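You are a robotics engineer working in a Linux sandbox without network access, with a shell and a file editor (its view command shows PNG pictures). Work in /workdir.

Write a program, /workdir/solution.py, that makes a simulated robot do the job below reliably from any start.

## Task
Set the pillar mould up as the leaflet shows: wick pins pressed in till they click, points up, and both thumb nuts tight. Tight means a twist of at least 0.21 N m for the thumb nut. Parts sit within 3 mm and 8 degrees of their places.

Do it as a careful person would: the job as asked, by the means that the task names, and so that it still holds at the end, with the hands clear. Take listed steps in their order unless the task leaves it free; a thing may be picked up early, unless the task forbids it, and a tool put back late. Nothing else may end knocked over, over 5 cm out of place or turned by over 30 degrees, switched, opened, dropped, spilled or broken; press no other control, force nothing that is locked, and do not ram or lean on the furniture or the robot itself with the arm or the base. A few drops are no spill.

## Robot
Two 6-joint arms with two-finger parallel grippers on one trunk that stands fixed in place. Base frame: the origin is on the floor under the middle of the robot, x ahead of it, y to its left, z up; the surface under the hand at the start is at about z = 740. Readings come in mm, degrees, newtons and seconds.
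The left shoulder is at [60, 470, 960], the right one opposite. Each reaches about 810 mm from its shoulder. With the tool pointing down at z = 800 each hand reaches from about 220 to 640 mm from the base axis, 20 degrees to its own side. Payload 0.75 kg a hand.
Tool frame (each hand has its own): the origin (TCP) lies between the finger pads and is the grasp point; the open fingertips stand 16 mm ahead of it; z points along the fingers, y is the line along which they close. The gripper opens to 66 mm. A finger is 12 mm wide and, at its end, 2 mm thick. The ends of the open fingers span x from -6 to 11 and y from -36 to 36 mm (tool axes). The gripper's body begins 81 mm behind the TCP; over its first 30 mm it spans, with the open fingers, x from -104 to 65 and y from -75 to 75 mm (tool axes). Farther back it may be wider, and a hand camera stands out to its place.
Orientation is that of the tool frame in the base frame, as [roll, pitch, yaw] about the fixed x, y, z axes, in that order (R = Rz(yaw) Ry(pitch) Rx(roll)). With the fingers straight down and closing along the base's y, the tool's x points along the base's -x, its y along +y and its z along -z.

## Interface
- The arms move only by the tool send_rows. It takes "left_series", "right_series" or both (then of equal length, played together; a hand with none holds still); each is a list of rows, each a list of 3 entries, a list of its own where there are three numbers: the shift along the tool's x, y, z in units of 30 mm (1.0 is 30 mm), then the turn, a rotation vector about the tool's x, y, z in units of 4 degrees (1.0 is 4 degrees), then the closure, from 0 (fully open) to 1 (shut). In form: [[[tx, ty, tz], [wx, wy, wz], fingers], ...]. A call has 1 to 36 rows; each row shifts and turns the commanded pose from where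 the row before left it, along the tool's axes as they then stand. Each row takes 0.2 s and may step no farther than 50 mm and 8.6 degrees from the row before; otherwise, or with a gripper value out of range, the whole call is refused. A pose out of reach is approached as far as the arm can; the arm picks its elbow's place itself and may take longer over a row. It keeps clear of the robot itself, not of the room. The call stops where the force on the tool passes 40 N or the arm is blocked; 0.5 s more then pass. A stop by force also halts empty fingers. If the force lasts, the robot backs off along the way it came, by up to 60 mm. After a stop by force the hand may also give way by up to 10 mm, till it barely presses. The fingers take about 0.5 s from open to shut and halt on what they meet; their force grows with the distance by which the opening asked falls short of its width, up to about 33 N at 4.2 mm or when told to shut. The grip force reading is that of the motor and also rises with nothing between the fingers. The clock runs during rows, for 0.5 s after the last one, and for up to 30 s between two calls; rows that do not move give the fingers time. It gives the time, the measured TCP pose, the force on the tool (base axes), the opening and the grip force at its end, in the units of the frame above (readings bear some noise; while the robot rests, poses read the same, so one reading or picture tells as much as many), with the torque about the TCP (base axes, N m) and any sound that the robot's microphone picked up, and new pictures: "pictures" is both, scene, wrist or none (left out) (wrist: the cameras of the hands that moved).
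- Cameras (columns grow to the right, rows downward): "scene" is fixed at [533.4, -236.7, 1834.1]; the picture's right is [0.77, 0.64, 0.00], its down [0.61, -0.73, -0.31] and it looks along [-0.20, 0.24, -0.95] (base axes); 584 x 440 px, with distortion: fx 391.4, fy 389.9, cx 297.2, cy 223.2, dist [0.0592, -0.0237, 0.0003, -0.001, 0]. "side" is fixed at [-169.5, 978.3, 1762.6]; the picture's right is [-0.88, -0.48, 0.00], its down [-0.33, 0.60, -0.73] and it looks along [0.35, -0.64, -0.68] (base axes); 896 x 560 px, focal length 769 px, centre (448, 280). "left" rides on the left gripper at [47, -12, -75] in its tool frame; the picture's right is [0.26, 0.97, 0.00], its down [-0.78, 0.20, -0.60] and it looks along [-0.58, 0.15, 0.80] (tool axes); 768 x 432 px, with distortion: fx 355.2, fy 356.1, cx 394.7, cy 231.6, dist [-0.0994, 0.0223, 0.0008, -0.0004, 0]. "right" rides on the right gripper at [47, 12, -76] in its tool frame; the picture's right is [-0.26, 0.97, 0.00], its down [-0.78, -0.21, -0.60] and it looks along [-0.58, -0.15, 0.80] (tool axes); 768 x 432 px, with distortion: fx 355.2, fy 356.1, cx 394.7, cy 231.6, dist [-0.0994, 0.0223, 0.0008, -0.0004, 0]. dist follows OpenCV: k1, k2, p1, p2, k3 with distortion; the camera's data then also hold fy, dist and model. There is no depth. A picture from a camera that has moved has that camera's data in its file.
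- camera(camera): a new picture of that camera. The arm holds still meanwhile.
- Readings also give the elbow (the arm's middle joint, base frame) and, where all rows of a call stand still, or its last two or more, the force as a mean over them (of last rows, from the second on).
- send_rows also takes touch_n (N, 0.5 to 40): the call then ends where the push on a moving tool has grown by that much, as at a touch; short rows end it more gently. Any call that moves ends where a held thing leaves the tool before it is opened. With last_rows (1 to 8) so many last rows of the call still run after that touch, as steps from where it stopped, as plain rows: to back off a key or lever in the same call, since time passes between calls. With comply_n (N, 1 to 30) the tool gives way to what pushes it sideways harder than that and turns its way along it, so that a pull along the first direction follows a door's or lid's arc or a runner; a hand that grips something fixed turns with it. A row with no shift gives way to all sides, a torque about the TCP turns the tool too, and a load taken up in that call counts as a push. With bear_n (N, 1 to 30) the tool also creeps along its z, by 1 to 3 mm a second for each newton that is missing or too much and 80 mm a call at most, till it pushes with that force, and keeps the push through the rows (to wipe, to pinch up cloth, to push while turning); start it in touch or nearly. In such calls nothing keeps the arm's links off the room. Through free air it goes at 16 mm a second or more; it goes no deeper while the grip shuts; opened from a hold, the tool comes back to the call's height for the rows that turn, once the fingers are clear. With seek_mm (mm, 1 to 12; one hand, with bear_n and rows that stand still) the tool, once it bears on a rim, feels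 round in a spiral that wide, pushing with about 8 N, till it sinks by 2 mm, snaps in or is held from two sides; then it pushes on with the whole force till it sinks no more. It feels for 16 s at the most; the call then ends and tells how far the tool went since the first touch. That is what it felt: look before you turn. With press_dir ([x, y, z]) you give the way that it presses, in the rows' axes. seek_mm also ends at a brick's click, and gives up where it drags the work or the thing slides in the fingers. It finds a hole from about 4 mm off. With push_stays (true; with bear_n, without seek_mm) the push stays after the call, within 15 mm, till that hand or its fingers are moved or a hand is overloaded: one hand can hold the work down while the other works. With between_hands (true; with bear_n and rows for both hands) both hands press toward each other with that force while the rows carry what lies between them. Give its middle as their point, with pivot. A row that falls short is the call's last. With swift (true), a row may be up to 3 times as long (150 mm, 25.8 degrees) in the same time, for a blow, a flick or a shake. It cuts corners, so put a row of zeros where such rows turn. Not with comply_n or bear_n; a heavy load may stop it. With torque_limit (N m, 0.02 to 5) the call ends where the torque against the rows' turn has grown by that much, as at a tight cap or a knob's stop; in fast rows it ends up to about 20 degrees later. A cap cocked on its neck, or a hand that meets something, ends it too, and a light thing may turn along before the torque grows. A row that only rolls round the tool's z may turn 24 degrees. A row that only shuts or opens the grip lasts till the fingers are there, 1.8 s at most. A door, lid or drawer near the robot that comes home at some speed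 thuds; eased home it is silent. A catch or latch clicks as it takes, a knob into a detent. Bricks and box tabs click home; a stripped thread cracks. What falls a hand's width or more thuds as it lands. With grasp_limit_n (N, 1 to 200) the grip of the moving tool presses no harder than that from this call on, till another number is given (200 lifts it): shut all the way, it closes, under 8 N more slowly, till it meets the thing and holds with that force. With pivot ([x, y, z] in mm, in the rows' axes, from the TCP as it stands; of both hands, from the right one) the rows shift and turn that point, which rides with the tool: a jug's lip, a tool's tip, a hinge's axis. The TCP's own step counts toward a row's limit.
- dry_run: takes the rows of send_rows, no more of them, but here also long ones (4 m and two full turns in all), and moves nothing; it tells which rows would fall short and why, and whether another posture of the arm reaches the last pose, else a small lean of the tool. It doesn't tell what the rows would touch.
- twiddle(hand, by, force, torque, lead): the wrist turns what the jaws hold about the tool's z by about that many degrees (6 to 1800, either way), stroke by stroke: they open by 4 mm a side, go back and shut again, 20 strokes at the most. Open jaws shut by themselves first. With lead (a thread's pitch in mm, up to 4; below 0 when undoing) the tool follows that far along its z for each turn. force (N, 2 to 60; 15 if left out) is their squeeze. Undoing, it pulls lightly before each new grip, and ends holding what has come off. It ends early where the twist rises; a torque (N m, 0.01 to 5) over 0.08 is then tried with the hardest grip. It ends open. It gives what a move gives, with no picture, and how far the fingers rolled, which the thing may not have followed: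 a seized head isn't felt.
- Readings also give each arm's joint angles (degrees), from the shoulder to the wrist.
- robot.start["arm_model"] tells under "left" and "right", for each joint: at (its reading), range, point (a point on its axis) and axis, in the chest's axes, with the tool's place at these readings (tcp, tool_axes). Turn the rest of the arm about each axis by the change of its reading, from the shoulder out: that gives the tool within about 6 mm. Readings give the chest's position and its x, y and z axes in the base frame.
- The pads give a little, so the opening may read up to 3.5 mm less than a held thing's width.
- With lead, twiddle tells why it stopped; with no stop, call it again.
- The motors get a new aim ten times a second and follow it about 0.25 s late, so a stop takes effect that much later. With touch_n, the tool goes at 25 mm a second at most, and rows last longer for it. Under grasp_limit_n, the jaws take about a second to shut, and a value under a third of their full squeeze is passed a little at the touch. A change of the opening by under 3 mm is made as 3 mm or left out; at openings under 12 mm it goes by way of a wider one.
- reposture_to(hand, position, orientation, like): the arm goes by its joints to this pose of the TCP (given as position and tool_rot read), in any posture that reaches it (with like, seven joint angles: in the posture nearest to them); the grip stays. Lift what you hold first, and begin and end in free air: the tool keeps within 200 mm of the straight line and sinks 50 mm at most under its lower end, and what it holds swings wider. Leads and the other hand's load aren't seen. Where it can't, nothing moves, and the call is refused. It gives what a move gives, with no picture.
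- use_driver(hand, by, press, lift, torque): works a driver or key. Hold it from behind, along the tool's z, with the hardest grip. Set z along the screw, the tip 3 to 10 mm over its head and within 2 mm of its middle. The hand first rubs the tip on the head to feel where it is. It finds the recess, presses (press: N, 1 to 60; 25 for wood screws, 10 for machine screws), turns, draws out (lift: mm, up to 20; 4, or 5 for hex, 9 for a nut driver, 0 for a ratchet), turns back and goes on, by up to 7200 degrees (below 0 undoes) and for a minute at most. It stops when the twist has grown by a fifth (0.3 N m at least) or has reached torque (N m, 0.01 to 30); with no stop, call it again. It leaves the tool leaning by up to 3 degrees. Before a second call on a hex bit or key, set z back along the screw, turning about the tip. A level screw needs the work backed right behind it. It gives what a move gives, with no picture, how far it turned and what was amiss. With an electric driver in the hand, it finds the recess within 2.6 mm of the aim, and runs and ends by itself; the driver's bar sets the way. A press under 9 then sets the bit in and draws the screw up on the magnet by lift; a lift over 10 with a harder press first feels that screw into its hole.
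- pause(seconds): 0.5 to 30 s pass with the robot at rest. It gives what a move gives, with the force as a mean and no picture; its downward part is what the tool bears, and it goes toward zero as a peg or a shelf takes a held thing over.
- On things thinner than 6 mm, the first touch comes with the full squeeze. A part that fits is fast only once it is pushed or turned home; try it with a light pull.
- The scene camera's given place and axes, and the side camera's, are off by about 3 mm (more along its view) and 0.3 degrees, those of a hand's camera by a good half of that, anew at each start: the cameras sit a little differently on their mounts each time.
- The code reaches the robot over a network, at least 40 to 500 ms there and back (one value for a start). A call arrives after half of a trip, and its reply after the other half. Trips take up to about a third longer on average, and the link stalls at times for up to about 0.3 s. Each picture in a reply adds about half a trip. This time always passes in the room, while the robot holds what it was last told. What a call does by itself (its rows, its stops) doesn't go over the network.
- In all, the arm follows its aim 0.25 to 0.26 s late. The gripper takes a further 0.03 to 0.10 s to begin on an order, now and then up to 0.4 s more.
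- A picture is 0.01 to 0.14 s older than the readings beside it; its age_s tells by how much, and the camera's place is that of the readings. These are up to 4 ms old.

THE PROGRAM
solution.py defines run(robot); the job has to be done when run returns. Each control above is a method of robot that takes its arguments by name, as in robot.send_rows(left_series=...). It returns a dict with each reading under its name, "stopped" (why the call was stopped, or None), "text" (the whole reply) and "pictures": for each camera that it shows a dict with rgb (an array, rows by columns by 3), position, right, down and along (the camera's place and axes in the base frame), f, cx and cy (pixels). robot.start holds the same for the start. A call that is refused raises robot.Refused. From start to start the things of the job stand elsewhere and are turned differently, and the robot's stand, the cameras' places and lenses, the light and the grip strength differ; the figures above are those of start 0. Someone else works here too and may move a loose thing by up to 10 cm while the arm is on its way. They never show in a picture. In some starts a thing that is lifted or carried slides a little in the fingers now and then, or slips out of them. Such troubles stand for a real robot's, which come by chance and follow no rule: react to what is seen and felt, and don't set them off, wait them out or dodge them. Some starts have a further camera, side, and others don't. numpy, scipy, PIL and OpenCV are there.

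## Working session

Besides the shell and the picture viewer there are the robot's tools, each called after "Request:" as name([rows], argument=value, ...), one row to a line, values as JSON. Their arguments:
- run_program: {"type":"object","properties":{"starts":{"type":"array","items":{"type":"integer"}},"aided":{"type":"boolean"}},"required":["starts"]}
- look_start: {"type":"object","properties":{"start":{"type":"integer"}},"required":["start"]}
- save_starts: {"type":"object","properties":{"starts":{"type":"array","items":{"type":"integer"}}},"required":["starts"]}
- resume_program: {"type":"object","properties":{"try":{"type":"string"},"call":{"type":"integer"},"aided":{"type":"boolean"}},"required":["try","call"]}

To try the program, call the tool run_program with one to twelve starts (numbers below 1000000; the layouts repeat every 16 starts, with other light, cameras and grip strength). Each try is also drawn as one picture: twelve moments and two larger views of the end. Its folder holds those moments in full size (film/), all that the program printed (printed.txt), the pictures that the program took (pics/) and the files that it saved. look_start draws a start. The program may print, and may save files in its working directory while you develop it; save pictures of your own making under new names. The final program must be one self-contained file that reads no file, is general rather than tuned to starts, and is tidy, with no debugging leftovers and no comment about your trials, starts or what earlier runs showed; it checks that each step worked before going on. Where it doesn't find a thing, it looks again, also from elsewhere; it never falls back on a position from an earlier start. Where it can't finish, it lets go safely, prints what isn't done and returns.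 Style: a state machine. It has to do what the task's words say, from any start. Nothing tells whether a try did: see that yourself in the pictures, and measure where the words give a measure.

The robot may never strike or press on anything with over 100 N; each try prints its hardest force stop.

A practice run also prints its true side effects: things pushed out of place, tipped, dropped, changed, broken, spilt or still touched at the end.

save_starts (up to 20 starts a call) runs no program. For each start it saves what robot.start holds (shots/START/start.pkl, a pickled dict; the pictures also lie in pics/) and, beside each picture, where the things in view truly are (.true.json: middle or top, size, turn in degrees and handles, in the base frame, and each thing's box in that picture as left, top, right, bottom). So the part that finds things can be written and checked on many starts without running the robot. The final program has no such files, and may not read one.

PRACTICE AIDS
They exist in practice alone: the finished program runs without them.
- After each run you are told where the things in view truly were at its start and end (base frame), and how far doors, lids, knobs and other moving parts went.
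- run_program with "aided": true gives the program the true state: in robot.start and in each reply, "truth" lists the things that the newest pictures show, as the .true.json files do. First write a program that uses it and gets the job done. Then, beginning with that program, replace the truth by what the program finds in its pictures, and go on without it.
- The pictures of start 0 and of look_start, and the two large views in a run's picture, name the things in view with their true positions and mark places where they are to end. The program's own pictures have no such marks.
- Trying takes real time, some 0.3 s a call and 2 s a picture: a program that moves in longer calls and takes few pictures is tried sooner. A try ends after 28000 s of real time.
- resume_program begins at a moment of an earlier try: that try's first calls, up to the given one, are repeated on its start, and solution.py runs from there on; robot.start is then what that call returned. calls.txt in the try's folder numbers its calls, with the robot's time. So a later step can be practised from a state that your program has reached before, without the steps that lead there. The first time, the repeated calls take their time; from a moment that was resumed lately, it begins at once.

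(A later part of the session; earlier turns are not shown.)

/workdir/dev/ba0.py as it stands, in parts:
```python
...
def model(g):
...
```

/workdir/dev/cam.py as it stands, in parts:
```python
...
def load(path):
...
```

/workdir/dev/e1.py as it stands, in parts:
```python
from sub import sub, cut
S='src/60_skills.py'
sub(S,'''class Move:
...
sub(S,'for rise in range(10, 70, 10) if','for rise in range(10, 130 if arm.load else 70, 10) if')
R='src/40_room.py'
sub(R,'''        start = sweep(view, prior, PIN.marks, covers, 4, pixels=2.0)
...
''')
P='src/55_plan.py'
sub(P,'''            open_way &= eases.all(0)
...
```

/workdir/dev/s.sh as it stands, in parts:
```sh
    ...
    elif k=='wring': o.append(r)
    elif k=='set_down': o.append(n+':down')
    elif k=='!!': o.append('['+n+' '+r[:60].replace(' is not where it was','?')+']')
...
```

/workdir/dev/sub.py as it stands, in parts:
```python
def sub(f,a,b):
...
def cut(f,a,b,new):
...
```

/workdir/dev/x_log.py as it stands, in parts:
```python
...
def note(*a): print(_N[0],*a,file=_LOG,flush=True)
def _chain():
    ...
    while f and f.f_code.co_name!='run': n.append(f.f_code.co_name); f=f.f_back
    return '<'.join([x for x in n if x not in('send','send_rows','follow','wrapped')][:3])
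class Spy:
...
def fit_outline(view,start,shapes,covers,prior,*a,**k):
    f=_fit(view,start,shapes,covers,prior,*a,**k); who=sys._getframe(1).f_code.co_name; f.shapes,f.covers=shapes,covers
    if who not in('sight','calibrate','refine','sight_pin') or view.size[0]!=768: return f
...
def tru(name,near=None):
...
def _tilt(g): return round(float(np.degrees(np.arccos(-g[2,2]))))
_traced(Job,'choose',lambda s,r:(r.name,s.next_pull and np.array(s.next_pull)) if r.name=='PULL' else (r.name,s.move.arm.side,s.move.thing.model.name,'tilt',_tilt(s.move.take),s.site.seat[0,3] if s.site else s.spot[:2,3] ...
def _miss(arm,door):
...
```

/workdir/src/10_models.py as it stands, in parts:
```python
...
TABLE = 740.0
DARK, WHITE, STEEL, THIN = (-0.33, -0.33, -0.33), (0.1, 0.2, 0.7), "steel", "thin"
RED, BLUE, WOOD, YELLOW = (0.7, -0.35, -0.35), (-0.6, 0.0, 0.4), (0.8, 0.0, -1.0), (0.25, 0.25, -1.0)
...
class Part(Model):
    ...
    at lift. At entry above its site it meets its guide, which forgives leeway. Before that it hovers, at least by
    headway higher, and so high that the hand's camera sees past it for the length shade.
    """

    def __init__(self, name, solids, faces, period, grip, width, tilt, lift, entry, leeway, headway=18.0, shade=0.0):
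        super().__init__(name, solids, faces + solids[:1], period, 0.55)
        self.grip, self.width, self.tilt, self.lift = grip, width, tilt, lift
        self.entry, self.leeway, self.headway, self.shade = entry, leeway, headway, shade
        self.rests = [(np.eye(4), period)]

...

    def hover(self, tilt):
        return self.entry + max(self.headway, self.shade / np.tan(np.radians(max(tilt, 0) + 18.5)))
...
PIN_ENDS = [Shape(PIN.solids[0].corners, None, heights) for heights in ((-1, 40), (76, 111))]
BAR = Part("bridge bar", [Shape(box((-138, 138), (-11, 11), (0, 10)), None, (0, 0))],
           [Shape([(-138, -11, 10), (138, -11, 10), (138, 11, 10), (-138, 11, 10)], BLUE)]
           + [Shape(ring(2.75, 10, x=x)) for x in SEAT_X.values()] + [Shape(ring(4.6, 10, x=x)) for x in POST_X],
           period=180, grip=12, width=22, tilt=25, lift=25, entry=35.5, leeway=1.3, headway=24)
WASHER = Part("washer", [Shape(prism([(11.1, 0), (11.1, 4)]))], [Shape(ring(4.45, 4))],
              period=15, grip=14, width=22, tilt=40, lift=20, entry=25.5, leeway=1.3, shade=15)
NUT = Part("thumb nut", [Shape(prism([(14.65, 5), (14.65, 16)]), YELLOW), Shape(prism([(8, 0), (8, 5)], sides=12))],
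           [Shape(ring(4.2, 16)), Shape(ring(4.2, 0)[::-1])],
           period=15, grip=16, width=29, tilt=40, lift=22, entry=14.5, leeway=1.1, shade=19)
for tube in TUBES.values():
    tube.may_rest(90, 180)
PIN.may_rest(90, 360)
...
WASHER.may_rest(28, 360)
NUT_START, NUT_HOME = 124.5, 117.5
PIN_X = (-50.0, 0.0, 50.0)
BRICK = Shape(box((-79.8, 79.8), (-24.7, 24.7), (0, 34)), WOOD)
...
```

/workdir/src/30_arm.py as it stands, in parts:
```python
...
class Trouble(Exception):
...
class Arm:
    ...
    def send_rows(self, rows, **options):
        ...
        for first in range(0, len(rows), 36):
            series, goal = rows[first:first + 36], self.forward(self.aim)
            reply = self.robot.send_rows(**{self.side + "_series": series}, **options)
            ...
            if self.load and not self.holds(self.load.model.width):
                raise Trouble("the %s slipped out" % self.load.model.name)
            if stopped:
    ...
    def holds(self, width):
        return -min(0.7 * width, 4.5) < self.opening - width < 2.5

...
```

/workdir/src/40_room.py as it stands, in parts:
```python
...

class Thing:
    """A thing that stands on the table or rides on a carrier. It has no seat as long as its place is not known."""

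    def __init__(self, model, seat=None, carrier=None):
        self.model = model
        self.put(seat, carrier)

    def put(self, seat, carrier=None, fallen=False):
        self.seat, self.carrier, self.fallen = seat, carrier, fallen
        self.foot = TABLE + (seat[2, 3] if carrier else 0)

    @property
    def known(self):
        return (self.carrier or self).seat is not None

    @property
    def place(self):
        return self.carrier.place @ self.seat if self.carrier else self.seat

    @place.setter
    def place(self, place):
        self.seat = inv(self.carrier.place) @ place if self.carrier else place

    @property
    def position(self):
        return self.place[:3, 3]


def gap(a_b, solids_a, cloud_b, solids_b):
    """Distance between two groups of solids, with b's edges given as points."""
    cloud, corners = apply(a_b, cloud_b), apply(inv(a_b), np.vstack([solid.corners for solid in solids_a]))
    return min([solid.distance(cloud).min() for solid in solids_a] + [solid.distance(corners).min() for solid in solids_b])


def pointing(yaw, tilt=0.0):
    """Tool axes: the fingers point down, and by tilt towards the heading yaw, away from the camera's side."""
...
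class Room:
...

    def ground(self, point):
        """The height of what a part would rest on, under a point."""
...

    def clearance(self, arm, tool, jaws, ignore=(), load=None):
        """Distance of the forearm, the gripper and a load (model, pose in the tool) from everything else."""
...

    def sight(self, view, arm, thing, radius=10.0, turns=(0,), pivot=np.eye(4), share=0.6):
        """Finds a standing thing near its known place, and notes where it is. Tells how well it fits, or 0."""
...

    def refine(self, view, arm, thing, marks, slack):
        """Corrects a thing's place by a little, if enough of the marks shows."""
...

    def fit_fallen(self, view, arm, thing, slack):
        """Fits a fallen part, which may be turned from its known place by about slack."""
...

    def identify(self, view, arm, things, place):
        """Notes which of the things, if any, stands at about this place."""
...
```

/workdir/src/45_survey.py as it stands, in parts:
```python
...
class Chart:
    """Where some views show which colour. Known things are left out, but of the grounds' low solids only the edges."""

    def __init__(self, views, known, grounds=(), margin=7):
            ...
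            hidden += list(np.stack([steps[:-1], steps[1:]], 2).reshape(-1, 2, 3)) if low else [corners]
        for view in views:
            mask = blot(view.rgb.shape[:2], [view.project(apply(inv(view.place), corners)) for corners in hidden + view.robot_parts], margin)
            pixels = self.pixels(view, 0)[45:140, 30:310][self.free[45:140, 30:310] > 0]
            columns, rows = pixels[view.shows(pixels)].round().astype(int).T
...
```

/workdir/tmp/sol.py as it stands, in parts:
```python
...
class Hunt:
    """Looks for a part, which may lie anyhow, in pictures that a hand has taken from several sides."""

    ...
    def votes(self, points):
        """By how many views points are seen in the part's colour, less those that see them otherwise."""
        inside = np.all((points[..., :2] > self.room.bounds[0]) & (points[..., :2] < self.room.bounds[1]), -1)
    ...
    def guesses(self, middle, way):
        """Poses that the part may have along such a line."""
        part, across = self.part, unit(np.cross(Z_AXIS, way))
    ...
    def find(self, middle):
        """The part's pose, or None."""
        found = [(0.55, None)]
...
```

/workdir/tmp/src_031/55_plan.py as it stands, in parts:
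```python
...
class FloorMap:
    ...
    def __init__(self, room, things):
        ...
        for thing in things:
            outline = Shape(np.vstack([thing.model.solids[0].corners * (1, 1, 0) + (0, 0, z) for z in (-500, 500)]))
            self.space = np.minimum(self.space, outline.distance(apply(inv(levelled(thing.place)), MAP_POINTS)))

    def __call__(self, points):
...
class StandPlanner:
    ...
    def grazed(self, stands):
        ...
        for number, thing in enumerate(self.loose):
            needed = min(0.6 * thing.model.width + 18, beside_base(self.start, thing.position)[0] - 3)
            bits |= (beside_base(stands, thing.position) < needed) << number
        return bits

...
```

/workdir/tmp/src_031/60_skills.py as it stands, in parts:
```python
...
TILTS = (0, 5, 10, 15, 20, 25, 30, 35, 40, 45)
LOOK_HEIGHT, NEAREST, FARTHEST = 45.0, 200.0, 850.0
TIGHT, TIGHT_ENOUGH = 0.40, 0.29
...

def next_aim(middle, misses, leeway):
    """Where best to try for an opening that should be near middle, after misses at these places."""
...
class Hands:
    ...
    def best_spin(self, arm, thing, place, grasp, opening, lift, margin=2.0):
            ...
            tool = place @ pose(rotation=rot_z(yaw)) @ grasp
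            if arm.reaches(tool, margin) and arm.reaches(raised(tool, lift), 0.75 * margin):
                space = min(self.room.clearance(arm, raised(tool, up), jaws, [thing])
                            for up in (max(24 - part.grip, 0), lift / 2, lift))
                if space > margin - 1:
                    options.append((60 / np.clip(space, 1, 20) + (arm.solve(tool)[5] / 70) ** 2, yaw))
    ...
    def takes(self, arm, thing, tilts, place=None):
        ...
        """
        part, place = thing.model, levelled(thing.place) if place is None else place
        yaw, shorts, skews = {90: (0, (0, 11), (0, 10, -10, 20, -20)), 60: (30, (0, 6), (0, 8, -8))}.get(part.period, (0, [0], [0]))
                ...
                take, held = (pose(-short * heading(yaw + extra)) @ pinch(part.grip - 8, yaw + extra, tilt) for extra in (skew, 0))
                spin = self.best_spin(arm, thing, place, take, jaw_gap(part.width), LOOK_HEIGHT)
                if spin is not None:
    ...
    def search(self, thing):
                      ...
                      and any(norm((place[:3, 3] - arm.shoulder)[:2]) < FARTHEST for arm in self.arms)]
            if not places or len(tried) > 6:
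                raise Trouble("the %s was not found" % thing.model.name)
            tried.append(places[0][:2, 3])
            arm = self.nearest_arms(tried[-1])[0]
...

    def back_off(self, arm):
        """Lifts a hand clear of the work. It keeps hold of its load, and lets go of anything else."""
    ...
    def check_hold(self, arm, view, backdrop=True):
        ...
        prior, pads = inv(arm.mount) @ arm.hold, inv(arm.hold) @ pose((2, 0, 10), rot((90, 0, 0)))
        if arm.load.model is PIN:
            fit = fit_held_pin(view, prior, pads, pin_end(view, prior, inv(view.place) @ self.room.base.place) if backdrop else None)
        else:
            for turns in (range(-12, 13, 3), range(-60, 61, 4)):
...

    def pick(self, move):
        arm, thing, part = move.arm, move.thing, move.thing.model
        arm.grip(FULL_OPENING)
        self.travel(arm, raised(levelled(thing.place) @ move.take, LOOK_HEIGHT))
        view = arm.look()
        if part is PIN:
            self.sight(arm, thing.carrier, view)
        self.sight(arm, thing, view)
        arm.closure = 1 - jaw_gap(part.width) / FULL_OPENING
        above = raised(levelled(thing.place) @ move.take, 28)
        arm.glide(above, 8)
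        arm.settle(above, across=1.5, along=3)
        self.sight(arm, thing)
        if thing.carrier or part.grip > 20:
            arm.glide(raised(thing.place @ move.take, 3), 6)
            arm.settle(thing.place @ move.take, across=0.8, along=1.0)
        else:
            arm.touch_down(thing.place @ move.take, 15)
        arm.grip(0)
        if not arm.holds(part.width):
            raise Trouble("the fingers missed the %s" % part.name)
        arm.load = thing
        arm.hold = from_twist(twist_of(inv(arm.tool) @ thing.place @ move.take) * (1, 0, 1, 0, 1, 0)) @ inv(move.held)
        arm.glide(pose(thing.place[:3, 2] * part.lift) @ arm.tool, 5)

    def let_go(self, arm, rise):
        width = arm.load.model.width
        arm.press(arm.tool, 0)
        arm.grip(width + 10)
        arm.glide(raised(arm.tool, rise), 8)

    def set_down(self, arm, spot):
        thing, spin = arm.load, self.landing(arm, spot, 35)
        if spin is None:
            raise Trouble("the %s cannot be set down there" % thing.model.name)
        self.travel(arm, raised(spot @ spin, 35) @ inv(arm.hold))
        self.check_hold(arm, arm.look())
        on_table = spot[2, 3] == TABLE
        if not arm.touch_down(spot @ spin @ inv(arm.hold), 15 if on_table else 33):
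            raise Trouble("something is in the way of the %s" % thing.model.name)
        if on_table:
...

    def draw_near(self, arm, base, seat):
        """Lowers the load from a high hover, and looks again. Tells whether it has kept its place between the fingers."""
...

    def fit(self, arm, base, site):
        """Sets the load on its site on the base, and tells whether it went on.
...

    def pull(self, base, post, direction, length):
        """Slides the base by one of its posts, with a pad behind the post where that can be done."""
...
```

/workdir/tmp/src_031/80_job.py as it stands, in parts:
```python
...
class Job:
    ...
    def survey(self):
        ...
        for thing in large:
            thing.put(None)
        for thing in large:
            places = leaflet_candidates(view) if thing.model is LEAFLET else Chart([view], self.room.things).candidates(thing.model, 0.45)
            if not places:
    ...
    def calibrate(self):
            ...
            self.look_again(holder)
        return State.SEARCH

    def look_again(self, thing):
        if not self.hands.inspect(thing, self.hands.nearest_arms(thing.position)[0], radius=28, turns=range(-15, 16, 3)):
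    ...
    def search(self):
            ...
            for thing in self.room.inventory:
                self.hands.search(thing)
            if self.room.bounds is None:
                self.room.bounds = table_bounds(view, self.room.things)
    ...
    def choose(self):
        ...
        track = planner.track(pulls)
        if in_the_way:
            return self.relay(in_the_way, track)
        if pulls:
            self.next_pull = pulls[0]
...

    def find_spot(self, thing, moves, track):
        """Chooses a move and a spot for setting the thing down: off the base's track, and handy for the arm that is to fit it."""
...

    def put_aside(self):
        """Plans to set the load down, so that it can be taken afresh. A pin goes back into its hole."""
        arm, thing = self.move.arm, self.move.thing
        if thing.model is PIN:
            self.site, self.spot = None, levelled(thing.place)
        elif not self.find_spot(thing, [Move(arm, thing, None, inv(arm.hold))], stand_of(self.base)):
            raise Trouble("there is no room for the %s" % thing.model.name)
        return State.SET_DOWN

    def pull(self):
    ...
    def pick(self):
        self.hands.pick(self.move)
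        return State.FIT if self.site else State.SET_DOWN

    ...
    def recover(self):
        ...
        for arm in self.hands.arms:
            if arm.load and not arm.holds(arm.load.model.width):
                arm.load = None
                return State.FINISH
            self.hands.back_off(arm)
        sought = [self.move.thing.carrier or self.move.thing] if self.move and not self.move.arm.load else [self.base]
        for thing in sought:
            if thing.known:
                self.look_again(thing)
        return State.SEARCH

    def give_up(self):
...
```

```bash
cd /workdir/dev && cat > ../src/47_fallen.py <<'EOF'


# ---------------------------------------------------------------- finding a part that has fallen

SIGNS = {PIN: [THIN], BAR: [BLUE], WASHER: [WHITE], NUT: [YELLOW], **{tube: [STEEL, DARK] for tube in TUBES.values()}}
VIEW_SPREAD = np.diag([2, 2, 2, 0.5, 0.5, 0.5]) ** 2


class Hunt:
    """Looks for a part, which may lie anyhow, in pictures that a hand has taken from several sides."""

    def __init__(self, room, arm, views, thing):
        self.room, self.arm, self.views, self.thing, self.part = room, arm, views, thing, thing.model
        chart, self.ballots = Chart(views, room.things, list(self.look_alikes()), 11), []
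        for view, shade, mask in zip(chart.views, chart.shades, chart.masks):
            sign = np.nan_to_num(np.max([colour_share(shade, colour) for colour in SIGNS[self.part]], 0) * mask)
            sign = cv2.GaussianBlur(cv2.dilate(sign, np.ones((7, 7))), (0, 0), 2.5) - 0.4
            self.ballots.append((view, np.where(np.isnan(mask), np.maximum(sign, 0), sign)))

    def look_alikes(self):
        """Corners of the known solids and edges that may hide the part or be taken for it."""
        for thing in self.room.things:
            for solid in thing.model.solids:
                corners = apply(thing.place, solid.corners)
                if isinstance(thing.model, Part) or solid.centre[2] > 40 or DARK in SIGNS[self.part]:
                    yield corners
                elif THIN in SIGNS[self.part]:
                    steps = np.linspace(*corners[solid.edges.T], 5)
                    yield from np.stack([steps[:-1], steps[1:]], 2).reshape(-1, 2, 3)

    def votes(self, points):
        """By how many views points are seen in the part's colour, less those that see them otherwise."""
        inside = np.all((points[..., :2] > self.room.bounds[0]) & (points[..., :2] < self.room.bounds[1]), -1)
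        return inside * sum(cv2.remap(ballot, view.project(apply(inv(view.place), points)).astype(np.float32), None, cv2.INTER_LINEAR)
                            for view, ballot in self.ballots)

    def lines(self, near):
        """Votes, middles and directions of the best lines that are as long as the part."""
        side, rng, found = np.arange(-260, 261, 4), np.random.default_rng(0), []
        grid = (box(side, side, np.arange(-4, 130, 4)) + (*near[:2], TABLE)).reshape(len(side), -1, 3)
        votes, length = self.votes(grid), np.ptp(self.part.cloud, axis=0).max()
        points, odds = grid[votes > 0.7], votes[votes > 0.7] ** 4
        if not len(points):
            return found
        middles, ways = rng.choice(points, 20000, p=odds / odds.sum()), unit(rng.normal(size=(20000, 3)) * (1, 1, 0.6))
        steps = np.linspace(-0.5, 0.5, 21)[:, None] * length
        scores = self.votes(middles[:, None] + ways[:, None] * steps).mean(1)
        while scores.max() > 0.4 and len(found) < 12:
            first = scores.argmax()
            line = np.r_[middles[first], ways[first] * length / 2]
            for spread in (length / 6, 8, 6, 4, 3, 2):
                tries = rng.normal(line, spread, (1500, 6))
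                score = self.votes(tries[:, None, :3] + unit(tries[:, None, 3:]) * steps).mean(1)
                line = tries[np.argsort(-score)[:40]].mean(0)
            scores[np.linalg.norm(middles - middles[first], axis=1) < 20 + length / 8] = 0
            if all(norm(line[:3] - middle) > 12 for _, middle, _ in found):
                found.append((score.max(), line[:3], unit(line[3:])))
        return sorted(found, key=lambda line: -line[0])

    def guesses(self, middle, way):
        """Poses that the part may have along such a line."""
        part, across = self.part, unit(np.cross(Z_AXIS, way))
        if part in (BAR, PIN):
            return [pose(middle, np.c_[way, across, np.cross(way, across)] @ rot_y(90 * (part is PIN))) @ pose(-part.centre)]
        return [pose((*middle[:2], level), rot_z(yaw)) @ part.rest(lean) for level in self.room.levels(middle)[-2:]
                for lean in part.leans for yaw in np.arange(0, 360 if lean % 180 else part.period, 15)]

    def agree(self, place, slack):
        """Fits each view on its own. Gives the share of the outline that shows, and the pose that suits all views."""
        self.thing.put(place, fallen=True)
        fits = [self.room.match(view, self.arm, self.thing, place, 10, (0, -slack, slack), slack) for view in self.views]
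        self.thing.put(None, fallen=True)
        weights = [fit.share ** 4 * inv(fit.spread + VIEW_SPREAD) + 1e-4 * np.eye(6) for fit in fits]
        pulls = [weight @ twist_of(inv(place) @ view.place @ fit.pose) for weight, view, fit in zip(weights, self.views, fits)]
        share = sum(fit.count for fit in fits) / sum(len(fit.hits) + 2 for fit in fits)
        return share, place @ from_twist(np.linalg.solve(sum(weights), sum(pulls)))

    def find(self, near):
        """The part's pose, or None."""
        found = [(0, None)]
        for votes, *line in self.lines(near)[:4]:
            rated = [(0, place) for place in self.guesses(*line)]
            for slack, keep in ((6, 4), (3, 3), (0.5, 1)):
                rated = sorted((self.agree(place, slack) for _, place in rated), key=lambda result: -result[0])[:keep]
            found += [(share + 0.15 * votes, place) for share, place in rated if share > 0.55]
            if found[-1][0] > 1.05:
                break
        score, place = max(found, key=lambda result: result[0])
        return place if score > 0.85 else None
EOF
cat > /tmp/e.py <<'EOF'
from sub import *
# models
cut('src/10_models.py','''        self.rests = [(np.eye(4), period)]''','''    def hover(''','''
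    def rest(self, lean):
        """Its pose when it lies on the x-y plane with this lean, and its centre over the origin."""
        place = pose(rotation=rot_y(lean)) @ pose(-self.centre)
        return raised(place, -apply(place, self.cloud)[:, 2].min()) if lean else np.eye(4)

''')
cut('src/10_models.py','''for tube in TUBES.values():
    tube.may_rest''','NUT_START, NUT_HOME','')
sub('src/10_models.py','''so high that the hand's camera sees past it for the length shade.
''','''so high that the hand's camera sees past it for the length shade.
    After a fall, its axis may lean by about any of leans.
''')
sub('src/10_models.py','headway=18.0, shade=0.0):','headway=18.0, shade=0.0, leans=(0, 90)):')
sub('src/10_models.py','self.shade = entry, leeway, headway, shade','self.shade, self.leans = entry, leeway, headway, shade, leans')
sub('src/10_models.py','leeway=1.3, headway=24)','leeway=1.3, headway=24, leans=(0,))')
sub('src/10_models.py','leeway=1.3, shade=15)','leeway=1.3, shade=15, leans=(0, 28))')
sub('src/10_models.py','leeway=1.1, shade=19)','leeway=1.1, shade=19, leans=(0, 28, 90, 180))')
# arm
sub('src/30_arm.py','''series, goal = rows[first:first + 36], self.forward(self.aim)''','''series, start, goal = rows[first:first + 36], self.tool, self.forward(self.aim)''')
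sub('src/30_arm.py','''                raise Trouble("the %s slipped out" % self.load.model.name)''','''                thing, self.load = self.load, None
                thing.lose((start + self.tool)[:3, 3] / 2, fallen=True)
                raise Trouble("the %s slipped out" % thing.model.name)''')
sub('src/30_arm.py','self.opening - width < 2.5','self.opening - width < 2 + 0.15 * width')
# room
cut('src/40_room.py','class Thing:','''    @property
    def known''','''class Thing:
    """A thing that stands on the table, rides on a carrier, or has fallen. It has no seat while its place is not known."""

    def __init__(self, model, seat=None, carrier=None):
        self.model, self.home, self.last_seen = model, seat, None
        self.put(seat, carrier)

    def put(self, seat, carrier=None, fallen=False):
        self.seat, self.carrier, self.fallen = seat, carrier, fallen
        self.foot = TABLE + (seat[2, 3] if carrier else 0)

    def lay(self, place):
        if lean_of(place) < 6 and abs(place[2, 3] - TABLE) < 6:
            self.put(at_height(levelled(place), TABLE))
        else:
            self.put(place, fallen=True)

    def lose(self, last_seen, fallen):
        self.put(None, fallen=fallen)
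        self.last_seen = last_seen

''')
sub('src/40_room.py','''    def position(self):
        return self.place[:3, 3]
''','''    def position(self):
        return self.place[:3, 3]

    @property
    def middle(self):
        return apply(self.place, self.model.centre)

    @property
    def resting(self):
        return self.place if self.fallen else levelled(self.place)
''')
cut('src/40_room.py','    def ground(self','    def clearance(self','''    def levels(self, point):
        """The heights that a part at about this point may rest on, from the lowest up."""
        column = np.linspace((*point[:2], TABLE), point + 15 * Z_AXIS, 40)
        tops = [thing.foot + solid.corners[:, 2].max() for thing in self.things for solid in thing.model.solids
                if solid.distance(apply(inv(thing.place), column)).min() < 6]
        return [TABLE] + sorted(top for top in tops if top < point[2] + 15)

''')
cut('src/40_room.py','    def sight(self','    def refine(self','''    def match(self, view, arm, thing, place, radius, turns, lean, pivot=np.eye(4)):
        """The best fit of a thing near a place, after a level shift and turn. Its lean may change by about so much."""
        marks, covers, middle = self.marks(thing), self.covers(view, arm, thing), pose(thing.model.centre, place[:3, :3].T)
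        start = sweep(view, inv(view.place) @ place, marks, covers, radius, turns, 2.0 if radius < 15 else 3.0, pivot @ middle)
        return fit_outline(view, start, marks, covers, start, (6, 6, 1.4 + lean / 3, lean, lean, 4), (7, 4, 2.5, 2.5), middle)

    def sight(self, view, arm, thing, radius=10.0, turns=(0,), pivot=np.eye(4), share=0.6):
        """Finds a thing near its known place, and notes where it is. Tells how well it fits, or 0."""
        fit, known, lean = Fit(None), at_height(thing.resting, thing.foot), 0.3
        if thing.fallen:
            known, lean, radius, turns, share = thing.place, 1.5, 14.0, range(-6, 7, 2), 0.55
        elif thing.model is PIN:
            return self.sight_pin(view, arm, thing)
        for rise in (0, -4, 4):
            other = self.match(view, arm, thing, raised(known, rise), radius, turns, lean, pivot)
            fit = other if other.good(fit.share + 0.05) else fit
            if fit.good(0.88):
                break
        if not fit.good(share):
            return 0
        thing.place = view.place @ fit.pose
        return fit.share + fit.only([0]).share

''')
cut('src/40_room.py','    def fit_fallen(self','    def identify(self','''    def check_point(self, view, arm, pin):
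        """Tells whether a lying pin has its point at the supposed end. If not, notes that it lies the other way round."""
        def taper(place):
            shares = []
            for shift in np.arange(-10, 10, 0.5):
                outline = Outline(view, inv(view.place) @ place @ pose((0, 0, shift)), [PIN_POINT], covers, 1.0)
                if len(outline.points) < 15:
                    return 0.6
                offsets, strength = outline.edges(view, 4)
                shares.append(np.mean(np.exp(-(offsets / 1.5) ** 2) * (strength > 5)))
            return max(shares)

        covers = [cover for cover in self.covers(view, arm, pin) if cover[0] is not None]
        supposed = pin.place
        pin.place = max(supposed, supposed @ pose(2 * PIN.centre, rot_y(180)), key=taper)
        return pin.place is supposed

''')
sub('src/10_models.py','''BAR = Part(''','''PIN_POINT = Shape(PIN.solids[0].corners, None, (104, 111))
BAR = Part(''')
# chart
cut('src/45_survey.py','''    """Where some views show which colour. Known''','''        for view in views:''','''    """Where some views show which colour. The known things are left out, or else the given sets of corners."""

    def __init__(self, views, known, hidden=None, margin=7):
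        self.views, self.shades, self.masks = [], [], []
        solids = [apply(thing.place, solid.corners) for thing in known for solid in thing.model.solids]
        self.free = blot(MAP_SIZE, [((corners[:, :2] - MAP_CORNER) / MAP_CELL)[:, ::-1] for corners in solids])
''')
sub('src/45_survey.py','''            mask = blot(view.rgb.shape[:2], [view.project(apply(inv(view.place), corners)) for corners in hidden + view.robot_parts], margin)
''','''            outlines = [view.project(apply(inv(view.place), corners)) for corners in (hidden or solids) + view.robot_parts]
            mask = blot(view.rgb.shape[:2], outlines, margin)
''')
# plan
sub('src/55_plan.py','''            outline = Shape(np.vstack([thing.model.solids[0].corners * (1, 1, 0) + (0, 0, z) for z in (-500, 500)]))
            self.space = np.minimum(self.space, outline.distance(apply(inv(levelled(thing.place)), MAP_POINTS)))
''','''            corners = apply(thing.resting, thing.model.solids[0].corners) * (1, 1, 0)
            self.space = np.minimum(self.space, Shape(np.vstack([corners, corners + 2 * TABLE * Z_AXIS])).distance(MAP_POINTS))
''')
sub('src/55_plan.py','''            needed = min(0.6 * thing.model.width + 18, beside_base(self.start, thing.position)[0] - 3)
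            bits |= (beside_base(stands, thing.position) < needed) << number
''','''            radius = np.linalg.norm((apply(thing.place, thing.model.cloud) - thing.middle)[:, :2], axis=1).max()
            bits |= (beside_base(stands, thing.middle) < min(radius + 18, beside_base(self.start, thing.middle)[0] - 3)) << number
''')
# skills
cut('src/60_skills.py','''            if arm.reaches(tool, margin) and arm.reaches(raised(tool, lift)''','''                if space > margin - 1:''','''            if abs(tool[2, 1]) < 0.14 and arm.reaches(tool, margin) and arm.reaches(raised(tool, lift), 0.75 * margin):
                space = min(self.room.clearance(arm, raised(tool, up), jaws, [thing]) for up in (11 * lies_low(part, place), lift / 2, lift))
''')
sub('src/60_skills.py','''def next_aim(''','''def lies_low(part, place):
    """Whether the fingertips have to go down to what a part rests on."""
    return part.grip < 20 or part is PIN and lean_of(place) > TOPPLED


def next_aim(''')
sub('src/60_skills.py','LOOK_HEIGHT, NEAREST, FARTHEST = 45.0, 200.0, 850.0','LOOK_HEIGHT, NEAREST, FARTHEST, TOPPLED = 45.0, 200.0, 850.0, 35.0')
cut('src/60_skills.py','''        part, place = thing.model, levelled(thing.place) if place is None else place''','''                spin = self.best_spin(arm, thing, place, take''','''        part, place = thing.model, thing.resting if place is None else place
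        yaw, shorts, skews = {90: (0, (0, 11), (0, 10, -10, 20, -20)), 60: (30, (0, 6), (0, 8, -8))}.get(part.period, (0, [0], [0]))
        heights = [part.grip - 8]
        if lean_of(place) > TOPPLED:
            yaw, shorts, skews, heights = 0, [0], [0], (32, 44, 60, 80, 20) if part is PIN else heights + [part.centre[2]]
        for tilt in tilts:
            for height, short, skew in itertools.product(heights, *((shorts, skews) if tilt > 40 else ([0], [0]))):
                take, held = (pose(-short * heading(yaw + extra)) @ pinch(height, yaw + extra, tilt) for extra in (skew, 0))
''')
sub('src/60_skills.py','''            if not places or len(tried) > 6:
''','''            if not places or len(tried) > 6:
                thing.fallen = isinstance(thing.model, Part) and thing.last_seen is not None
''')
sub('src/60_skills.py','''    def back_off(self''','''    def hunt(self, thing):
        """Looks for a part from all sides: where it was last seen, and then round about."""
        for shift in [np.zeros(3), *ring(180, 0, 5)]:
            target = np.r_[np.clip((thing.last_seen + shift)[:2], self.room.bounds[0] + 60, self.room.bounds[1] - 60), TABLE + 25]
            arm, views = self.nearest_arms(target)[0], []
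            arm.grip(FULL_OPENING)
            for goal in self.viewpoints(arm, target):
                self.travel(arm, goal)
                views.append(arm.look())
            place = Hunt(self.room, arm, views, thing).find(target)
            if place is None:
                continue
            thing.lay(place)
            if thing.model is PIN and norm(thing.middle - apply(self.room.block.place @ thing.home, PIN.centre)) < 17:
                thing.put(thing.home, self.room.block)
            return
        raise Trouble("the %s was not found" % thing.model.name)

    def back_off(self''')
sub('src/60_skills.py','''        if arm.load.model is PIN:
            fit = fit_held_pin(view, prior, pads, pin_end(view, prior, inv(view.place) @ self.room.base.place) if backdrop else None)
''','''        if arm.load.model is PIN and arm.load.fallen:
            fit = fit_between_pads(view, prior, pads, PIN.marks, self.room.covers(view, arm, arm.load), 0.5, (0,))
        elif arm.load.model is PIN:
            fit = fit_held_pin(view, prior, pads, pin_end(view, prior, inv(view.place) @ self.room.base.place) if backdrop else None)
''')
cut('src/60_skills.py','    def pick(self','    def hover(self','''    def pick(self, move):
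        """Takes a thing up, unless it turns out to lie the other way round. Tells whether it did."""
        arm, thing, part = move.arm, move.thing, move.thing.model
        arm.grip(FULL_OPENING)
        self.travel(arm, raised(thing.resting @ move.take, LOOK_HEIGHT))
        view = arm.look()
        if thing.carrier is self.room.block:
            self.sight(arm, thing.carrier, view)
        self.sight(arm, thing, view)
        if part is PIN and thing.fallen and not self.room.check_point(view, arm, thing):
            return False
        arm.closure = 1 - jaw_gap(part.width) / FULL_OPENING
        above = raised(thing.resting @ move.take, 28)
        arm.glide(above, 8)
        arm.settle(above, across=1.5, along=3)
        self.sight(arm, thing)
        goal, low = thing.place @ move.take, not thing.carrier and lies_low(part, thing.place)
        if low:
            arm.touch_down(goal, 15)
        if not low or arm.tool[2, 3] < goal[2, 3] - 6:
            arm.glide(raised(goal, 3), 6)
            arm.settle(goal, across=0.8, along=1.0)
        arm.grip(0)
        if not arm.holds(part.width):
            raise Trouble("the fingers missed the %s" % part.name)
        arm.load, arm.hold = thing, from_twist(twist_of(inv(arm.tool) @ goal) * (1, 0, 1, 0, 1, 0)) @ inv(move.held)
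        arm.glide(pose((Z_AXIS if thing.fallen else thing.place[:3, 2]) * part.lift) @ arm.tool, 5)
        return True

    def let_go(self, arm, rise):
        arm.press(arm.tool, 0)
        arm.grip(arm.opening + 10.5)
        arm.glide(raised(arm.tool, rise), 8)

    def set_down(self, arm, spot):
        """Sets the load down on a spot, which may be the one on its holder. An upright pin goes into its hole."""
        thing = arm.load
        if thing.model is PIN and lean_of(spot) < TOPPLED:
            if not self.fit(arm, self.room.block, raised(thing.home, PIN_DROP)):
                raise Trouble("the wick pin did not go back into the block")
            return thing.put(thing.home, self.room.block)
        spin, on_holder = self.landing(arm, spot, 35), thing.carrier and np.allclose(spot, thing.place)
        if spin is None:
            raise Trouble("the %s cannot be set down there" % thing.model.name)
        self.travel(arm, raised(spot @ spin, 35) @ inv(arm.hold))
        self.check_hold(arm, arm.look())
        if not arm.touch_down(spot @ spin @ inv(arm.hold), 33 if on_holder else 15):
            raise Trouble("something is in the way of the %s" % thing.model.name)
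        if not on_holder:
            thing.lay(pose((arm.tool @ arm.hold - spot)[:3, 3] * (1, 1, 0)) @ spot)
        self.let_go(arm, 35)
        self.sight(arm, thing)

''')
sub('src/10_models.py','PIN_X = (-50.0, 0.0, 50.0)','PIN_X, PIN_DROP = (-50.0, 0.0, 50.0), 14.0')
cut('src/60_skills.py','    def hover(self','    def draw_near','''    def hover(self, arm, holder, seat):
        """Holds the load over its seat, or beside it where the seat would not show, and finds both.

        Gives the seat, turned to suit the arm, or None if no turn does.
        """
        part, spin, goal = arm.load.model, None, None
        asides = [(26, 0, -34)] if holder.model is BLOCK else [(0, aside * arm.mirror, 0) for aside in (36, -36) if part is BAR]
        for _ in range(5):
            lift, last = part.hover(-np.degrees(np.arcsin(arm.hold[0, 2]))), goal
            if spin is None or not arm.reaches(raised(holder.place @ seat @ spin, lift) @ inv(arm.hold)):
                spin = self.landing(arm, holder.place @ seat, lift)
            if spin is None:
                return None
            goal = raised(holder.place @ seat @ spin, lift) @ inv(arm.hold)
            goal = next(filter(arm.reaches, (goal @ pose(aside) for aside in asides)), goal)
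            if last is not None and norm(((goal - arm.tool) @ arm.hold)[:3, 3] * (1, 1, 0.5)) < (3 if part is PIN else 6):
                break
            self.travel(arm, goal)
            arm.settle(goal, arm.hold[:3, 3], 2, 3)
            view = arm.look()
            if not self.room.sight(view, arm, holder) and part not in TUBES.values():
                raise Trouble("the %s is not where it was" % holder.model.name)
            if part in (WASHER, NUT):
                self.room.refine(view, arm, holder, [STUDS[int(seat[0, 3] > 0)]], (0.7, 0.7, 0.2, 0.02, 0.02, 0.1))
            self.check_hold(arm, view)
        return seat @ spin

''')
cut('src/60_skills.py','    def fit(self','    def pull(self','''    def fit(self, arm, holder, site):
        """Sets the load on its site on the base or the block, and tells whether it went on.

        The camera judges distance worst, so the height at which a miss comes to rest corrects the aim along its ray.
        """
        part, misses, on_base = arm.load.model, [], holder.model is BASE
        for _ in range(9):
            seat = self.hover(arm, holder, site)
            if seat is None:
                return False
            above, ray = arm.tool, (arm.tool @ arm.mount - raised(holder.place @ seat, part.entry))[:3, 3]
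            if on_base and part.hover(0) > 100 and not self.draw_near(arm, holder, seat) and part is PIN:
                continue
            seen = raised(holder.place @ seat, part.entry)
            rise = np.clip(0.7 * max((miss[2] for miss in misses[-3:]), default=0), -1.5, 1.5) * (part is not BAR)
            door = pose(next_aim(ray / ray[2] * rise, misses, part.leeway)) @ seen
            entered = self.probe(arm, door) > (0.5 if part.leeway > 2 else 4)
            misses.append((arm.tool @ arm.hold - seen)[:3, 3])
            if self.click(arm, door) if part is PIN and on_base else entered and self.sink(arm, door):
                arm.load.put(seat, holder)
                self.let_go(arm, max(TABLE + POST_TOP + 25 - arm.tool[2, 3], 30))
                return True
            arm.glide(at_height(arm.tool, above[2, 3]), 6)
        return False

''')
# job
sub('src/80_job.py','''            thing.put(None)

    def search(self):''','''            thing.lose(thing.middle, thing.fallen or thing.model not in PATCHES)

    def search(self):''')
sub('src/80_job.py','''                self.hands.search(thing)
''','''                if not thing.known:
                    (self.hands.hunt if thing.fallen else self.hands.search)(thing)
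''')
sub('src/80_job.py','''        if in_the_way:
            return self.relay(in_the_way, track)
''','''        astray = [thing for thing in self.room.things if thing.fallen
                  and (lean_of(thing.place) > TOPPLED or beside_base(track[:1], thing.middle)[0] < 10)]
        if self.plan_relay(astray, track):
            return State.PICK
        if in_the_way:
            return self.relay(in_the_way, track)
''')
cut('src/80_job.py','    def find_spot','    def put_aside','''    def find_spot(self, thing, moves, track, lean=0):
        """Chooses a move and a spot for setting the thing down with some lean.

        The spot is off the base's track, and handy for the arm that is to fit the thing. A pin stands only in its hole.
        """
        part = thing.model
        if part is PIN and not lean:
            choices, tilts = [self.room.block.place @ raised(thing.home, PIN_DROP)], TILTS
            moves = [move for move in moves if move.held[2, 3] < 55 and move.held[2, 2] < -0.4 or move.held[2, 2] < -0.8]
            fitter = self.hands.nearest_arms(self.room.block.position)[0]
        else:
            site = next(site for step in self.steps for site in step if site.part is part and not site.done)
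            fitter = self.hands.nearest_arms(self.room.block.position if part is PIN else spots(track[-1:], [site.seat[:2, 3]])[0, 0])[0]
            choices, tilts = self.free_spots(thing, fitter, track, lean), (45, 50, 55) if lean else (0,)
        for spot, move in itertools.product(choices, moves):
            if self.hands.can_land(move, spot, 35) and any(self.hands.takes(fitter, thing, tilts, spot)):
                self.site, self.move, self.spot = None, move, spot
                return True
        return False

    def free_spots(self, thing, arm, track, lean):
        """Poses on the table that are in an arm's reach, the roomiest and nearest first."""
        part, rest = thing.model, thing.model.rest(lean)
        floor = FloorMap(self.room, [other for other in self.room.things if not other.carrier and other is not thing])
        yaws = np.arange(0, 360, 30) if lean else np.arange(0, part.period, 30 if part is BAR else 15)
        stands = box(np.arange(200, 700, 40 if lean else 20), np.arange(-600, 601, 40 if lean else 20), yaws)
        outline = spots(stands, apply(rest, part.cloud)[::len(part.cloud) // 24, :2])
        space = np.min([floor(outline).min(1)] + [beside_base(stand[None], outline).min(1) for stand in track], axis=0)
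        score = np.minimum(space, 60) - np.linalg.norm(stands[:, :2] - thing.middle[:2], axis=1) / 15
        usable = (space > 18) & within_reach(arm, stands[:, :2], TABLE + 130, spare=15)
        return [stand_pose(stand) @ rest for stand in stands[usable][np.argsort(-score[usable])][:300]]

    def plan_relay(self, things, track):
        """Plans to set one of the things down elsewhere: upright if that can be done, or else on its side."""
        for thing in things:
            toppled = lean_of(thing.place) > TOPPLED
            tilts = range(0, 150, 5) if toppled else (0, 10, 20, 30, 40, 50, 60, 65, 70)
            moves = [move for arm in self.hands.nearest_arms(thing.middle) for move in itertools.islice(self.hands.takes(arm, thing, tilts), 4)]
            if self.find_spot(thing, moves, track) or toppled and 90 in thing.model.leans and self.find_spot(thing, moves, track, 90):
                return True
        return False

    def relay(self, things, track):
        if not self.plan_relay(things, track):
            raise Trouble("no way to go on was found")
        return State.PICK

''')
cut('src/80_job.py','    def put_aside','    def pull(self','''    def put_aside(self):
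        """Plans to set the load down, so that it can be taken afresh."""
        arm, thing = self.move.arm, self.move.thing
        if not any(self.find_spot(thing, [Move(arm, thing, None, inv(arm.hold))], stand_of(self.base), lean)
                   for lean in (0, 90) if lean in thing.model.leans):
            raise Trouble("there is no room for the %s" % thing.model.name)
        return State.SET_DOWN

''')
sub('src/80_job.py','''        self.hands.pick(self.move)
''','''        if not self.hands.pick(self.move):
            return State.CHOOSE
''')
cut('src/80_job.py','''            if arm.load and not arm.holds(arm.load.model.width):''','''        return State.SEARCH

    def give_up''','''            self.hands.back_off(arm)
        thing = self.move and self.move.thing
        sought = [self.base] if not thing else [self.base, thing.carrier] if self.move.arm.load else [thing.carrier, thing]
        for thing in filter(None, sought):
            if thing.known:
                self.look_again(thing)
''')
EOF
python3 -c "exec(open('/tmp/e.py').read())"
cat > x_slip.py <<'EOF'
# lets parts fall on their first way to the base, to exercise the recovery
_DROP={'row':None,'done':[],'rng':None}; _sr=Arm.send_rows
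def _send_rows(s,rows,**o):
    k=_DROP['row']
    if k is None or not s.load or len(rows)<6: return _sr(s,rows,**o)
    k=int(k*min(len(rows),31)); _DROP['row']=None
    rows=[r[:2]+[float(np.clip(1-(s.load.model.width+5)/66,0,1))] if k<=i<k+2 else r for i,r in enumerate(rows+[[[0,0,0],[0,0,0],1.0]]*5)][:k+5]
    return _sr(s,rows,**o)
Arm.send_rows=_send_rows
_jf=Job.fit
def _job_fit(s):
    m=s.move.thing.model
    if _DROP['rng'] is None: _DROP['rng']=np.random.default_rng(int(abs(s.hands.left.offsets.sum()*1e5)))
    if re.search(WHICH,m.name) and s.move.thing not in _DROP['done'] and _DROP['rng'].uniform()<CHANCE: _DROP['row']=_DROP['rng'].uniform(0.3,0.9); s.troubles-=1
    _DROP['done'].append(s.move.thing)
    return _jf(s)
Job.fit=_job_fit
_os=Job.open_steps
Job.open_steps=lambda s:_os(s) if any(re.search(WHICH,x.part.name) and not x.done for st in s.steps[:5] for x in st) else []
EOF
cat >> x_log.py <<'EOF'
def pack(v): return dict(rgb=cv2.imencode('.png',v.rgb.astype(np.uint8))[1],focal=v.focal,middle=v.middle,dist=v.dist,place=v.place,robot_parts=v.robot_parts)
def snap(R,arm,th,views,**k): return dict(views=[pack(v) for v in views],name=th.model.name,index=R.inventory.index(th),side=arm.side,mount=arm.mount,offsets=arm.offsets,opening=arm.opening,bounds=R.bounds,state=[(o.seat,o.carrier and R.inventory.index(o.carrier),o.fallen) for o in R.inventory],truth=_STATE['truth'],**k)
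_hf=Hunt.find
def _find(s,near):
    pickle.dump(snap(s.room,s.arm,s.thing,s.views,near=near),open('hunt_%04d.pkl'%_N[0],'wb')); p=_hf(s,near)
    note('## hunt',s.part.name,*(('none',) if p is None else (apply(p,s.part.centre).round(),'lean',round(lean_of(p)),tru(s.part.name.split()[0],apply(p,s.part.centre))))); return p
Hunt.find=_find
_cp=Room.check_point
def _check_point(s,view,arm,pin):
    pickle.dump(snap(s,arm,pin,[view]),open('point_%04d.pkl'%_N[0],'wb')); r=_cp(s,view,arm,pin); note('## point',r); return r
Room.check_point=_check_point
EOF
sed -i "s/who=sys._getframe(1).f_code.co_name; f.shapes/who=sys._getframe(1).f_code.co_name; who=sys._getframe(2).f_code.co_name if who=='match' else who; f.shapes/; s/not in('send','send_rows','follow','wrapped')/not in('send','send_rows','_send_rows','follow','wrapped')/; s/s.site.seat\[0,3\] if s.site else s.spot\[:2,3\])/s.site.seat[0,3] if s.site else (s.spot[:3,3].round(),round(lean_of(s.spot)),round(s.move.take[2,3])))/" x_log.py
echo "WHICH,CHANCE='pin|tube',0.75" > x_w1.py; echo "WHICH,CHANCE='bar|washer|nut',0.9" > x_w2.py; echo "WHICH,CHANCE='.',0.5" > x_w3.py
sed -i "s/    elif k=='set_down'/    elif k=='hunt': o.append(n+':HUNT'+(re.findall(r'lean (\\\\d+)',r)+['?'])[0])\n    elif k=='point': o.append('pt'+r[0])\n    elif k=='set_down'/" s.sh
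bash m.sh 0 7
```

```text
0 25s pins tubes P-122/-60/30 P-122/-105/180 Rbar0 Rwas0 Rwas15 Rnut0 Rnut15 T T OK [345.   9. 129.]
2 24s P122/-60/15 P-122/15/120 pins Lsqu0 Lrou0 Lhex5 P122/-15/165 Rbar0 Rwas0 Rwas20 Rnut0 Rnut20 T T OK [373. -42. -90.]
4 19s P122/-45/90 P-122/-105/180 pins Lrou0 Lhex0 Lsqu60>580,300 
   !!set_down: something is in the way of the square tube 
6 7s Lsqu0>480,400 
   !!set_down: something is in the way of the square tube 
1 8s Lsqu0>420,420 
   !!set_down: something is in the way of the square tube 
3 71s P-122/-30/45 P122/60/30 P122/105/90 pins tubes P-122/60/120 P122/105/75 Rbar10 Rwas0 Rwas45 Rnut0 Rnut45 T T OK [386.  32.  73.]
5 1s Lrou0>580,440 
   !!set_down: something is in the way of the round tube 
7 7s Lsqu0>480,120 
   !!set_down: something is in the way of the square tube 
```

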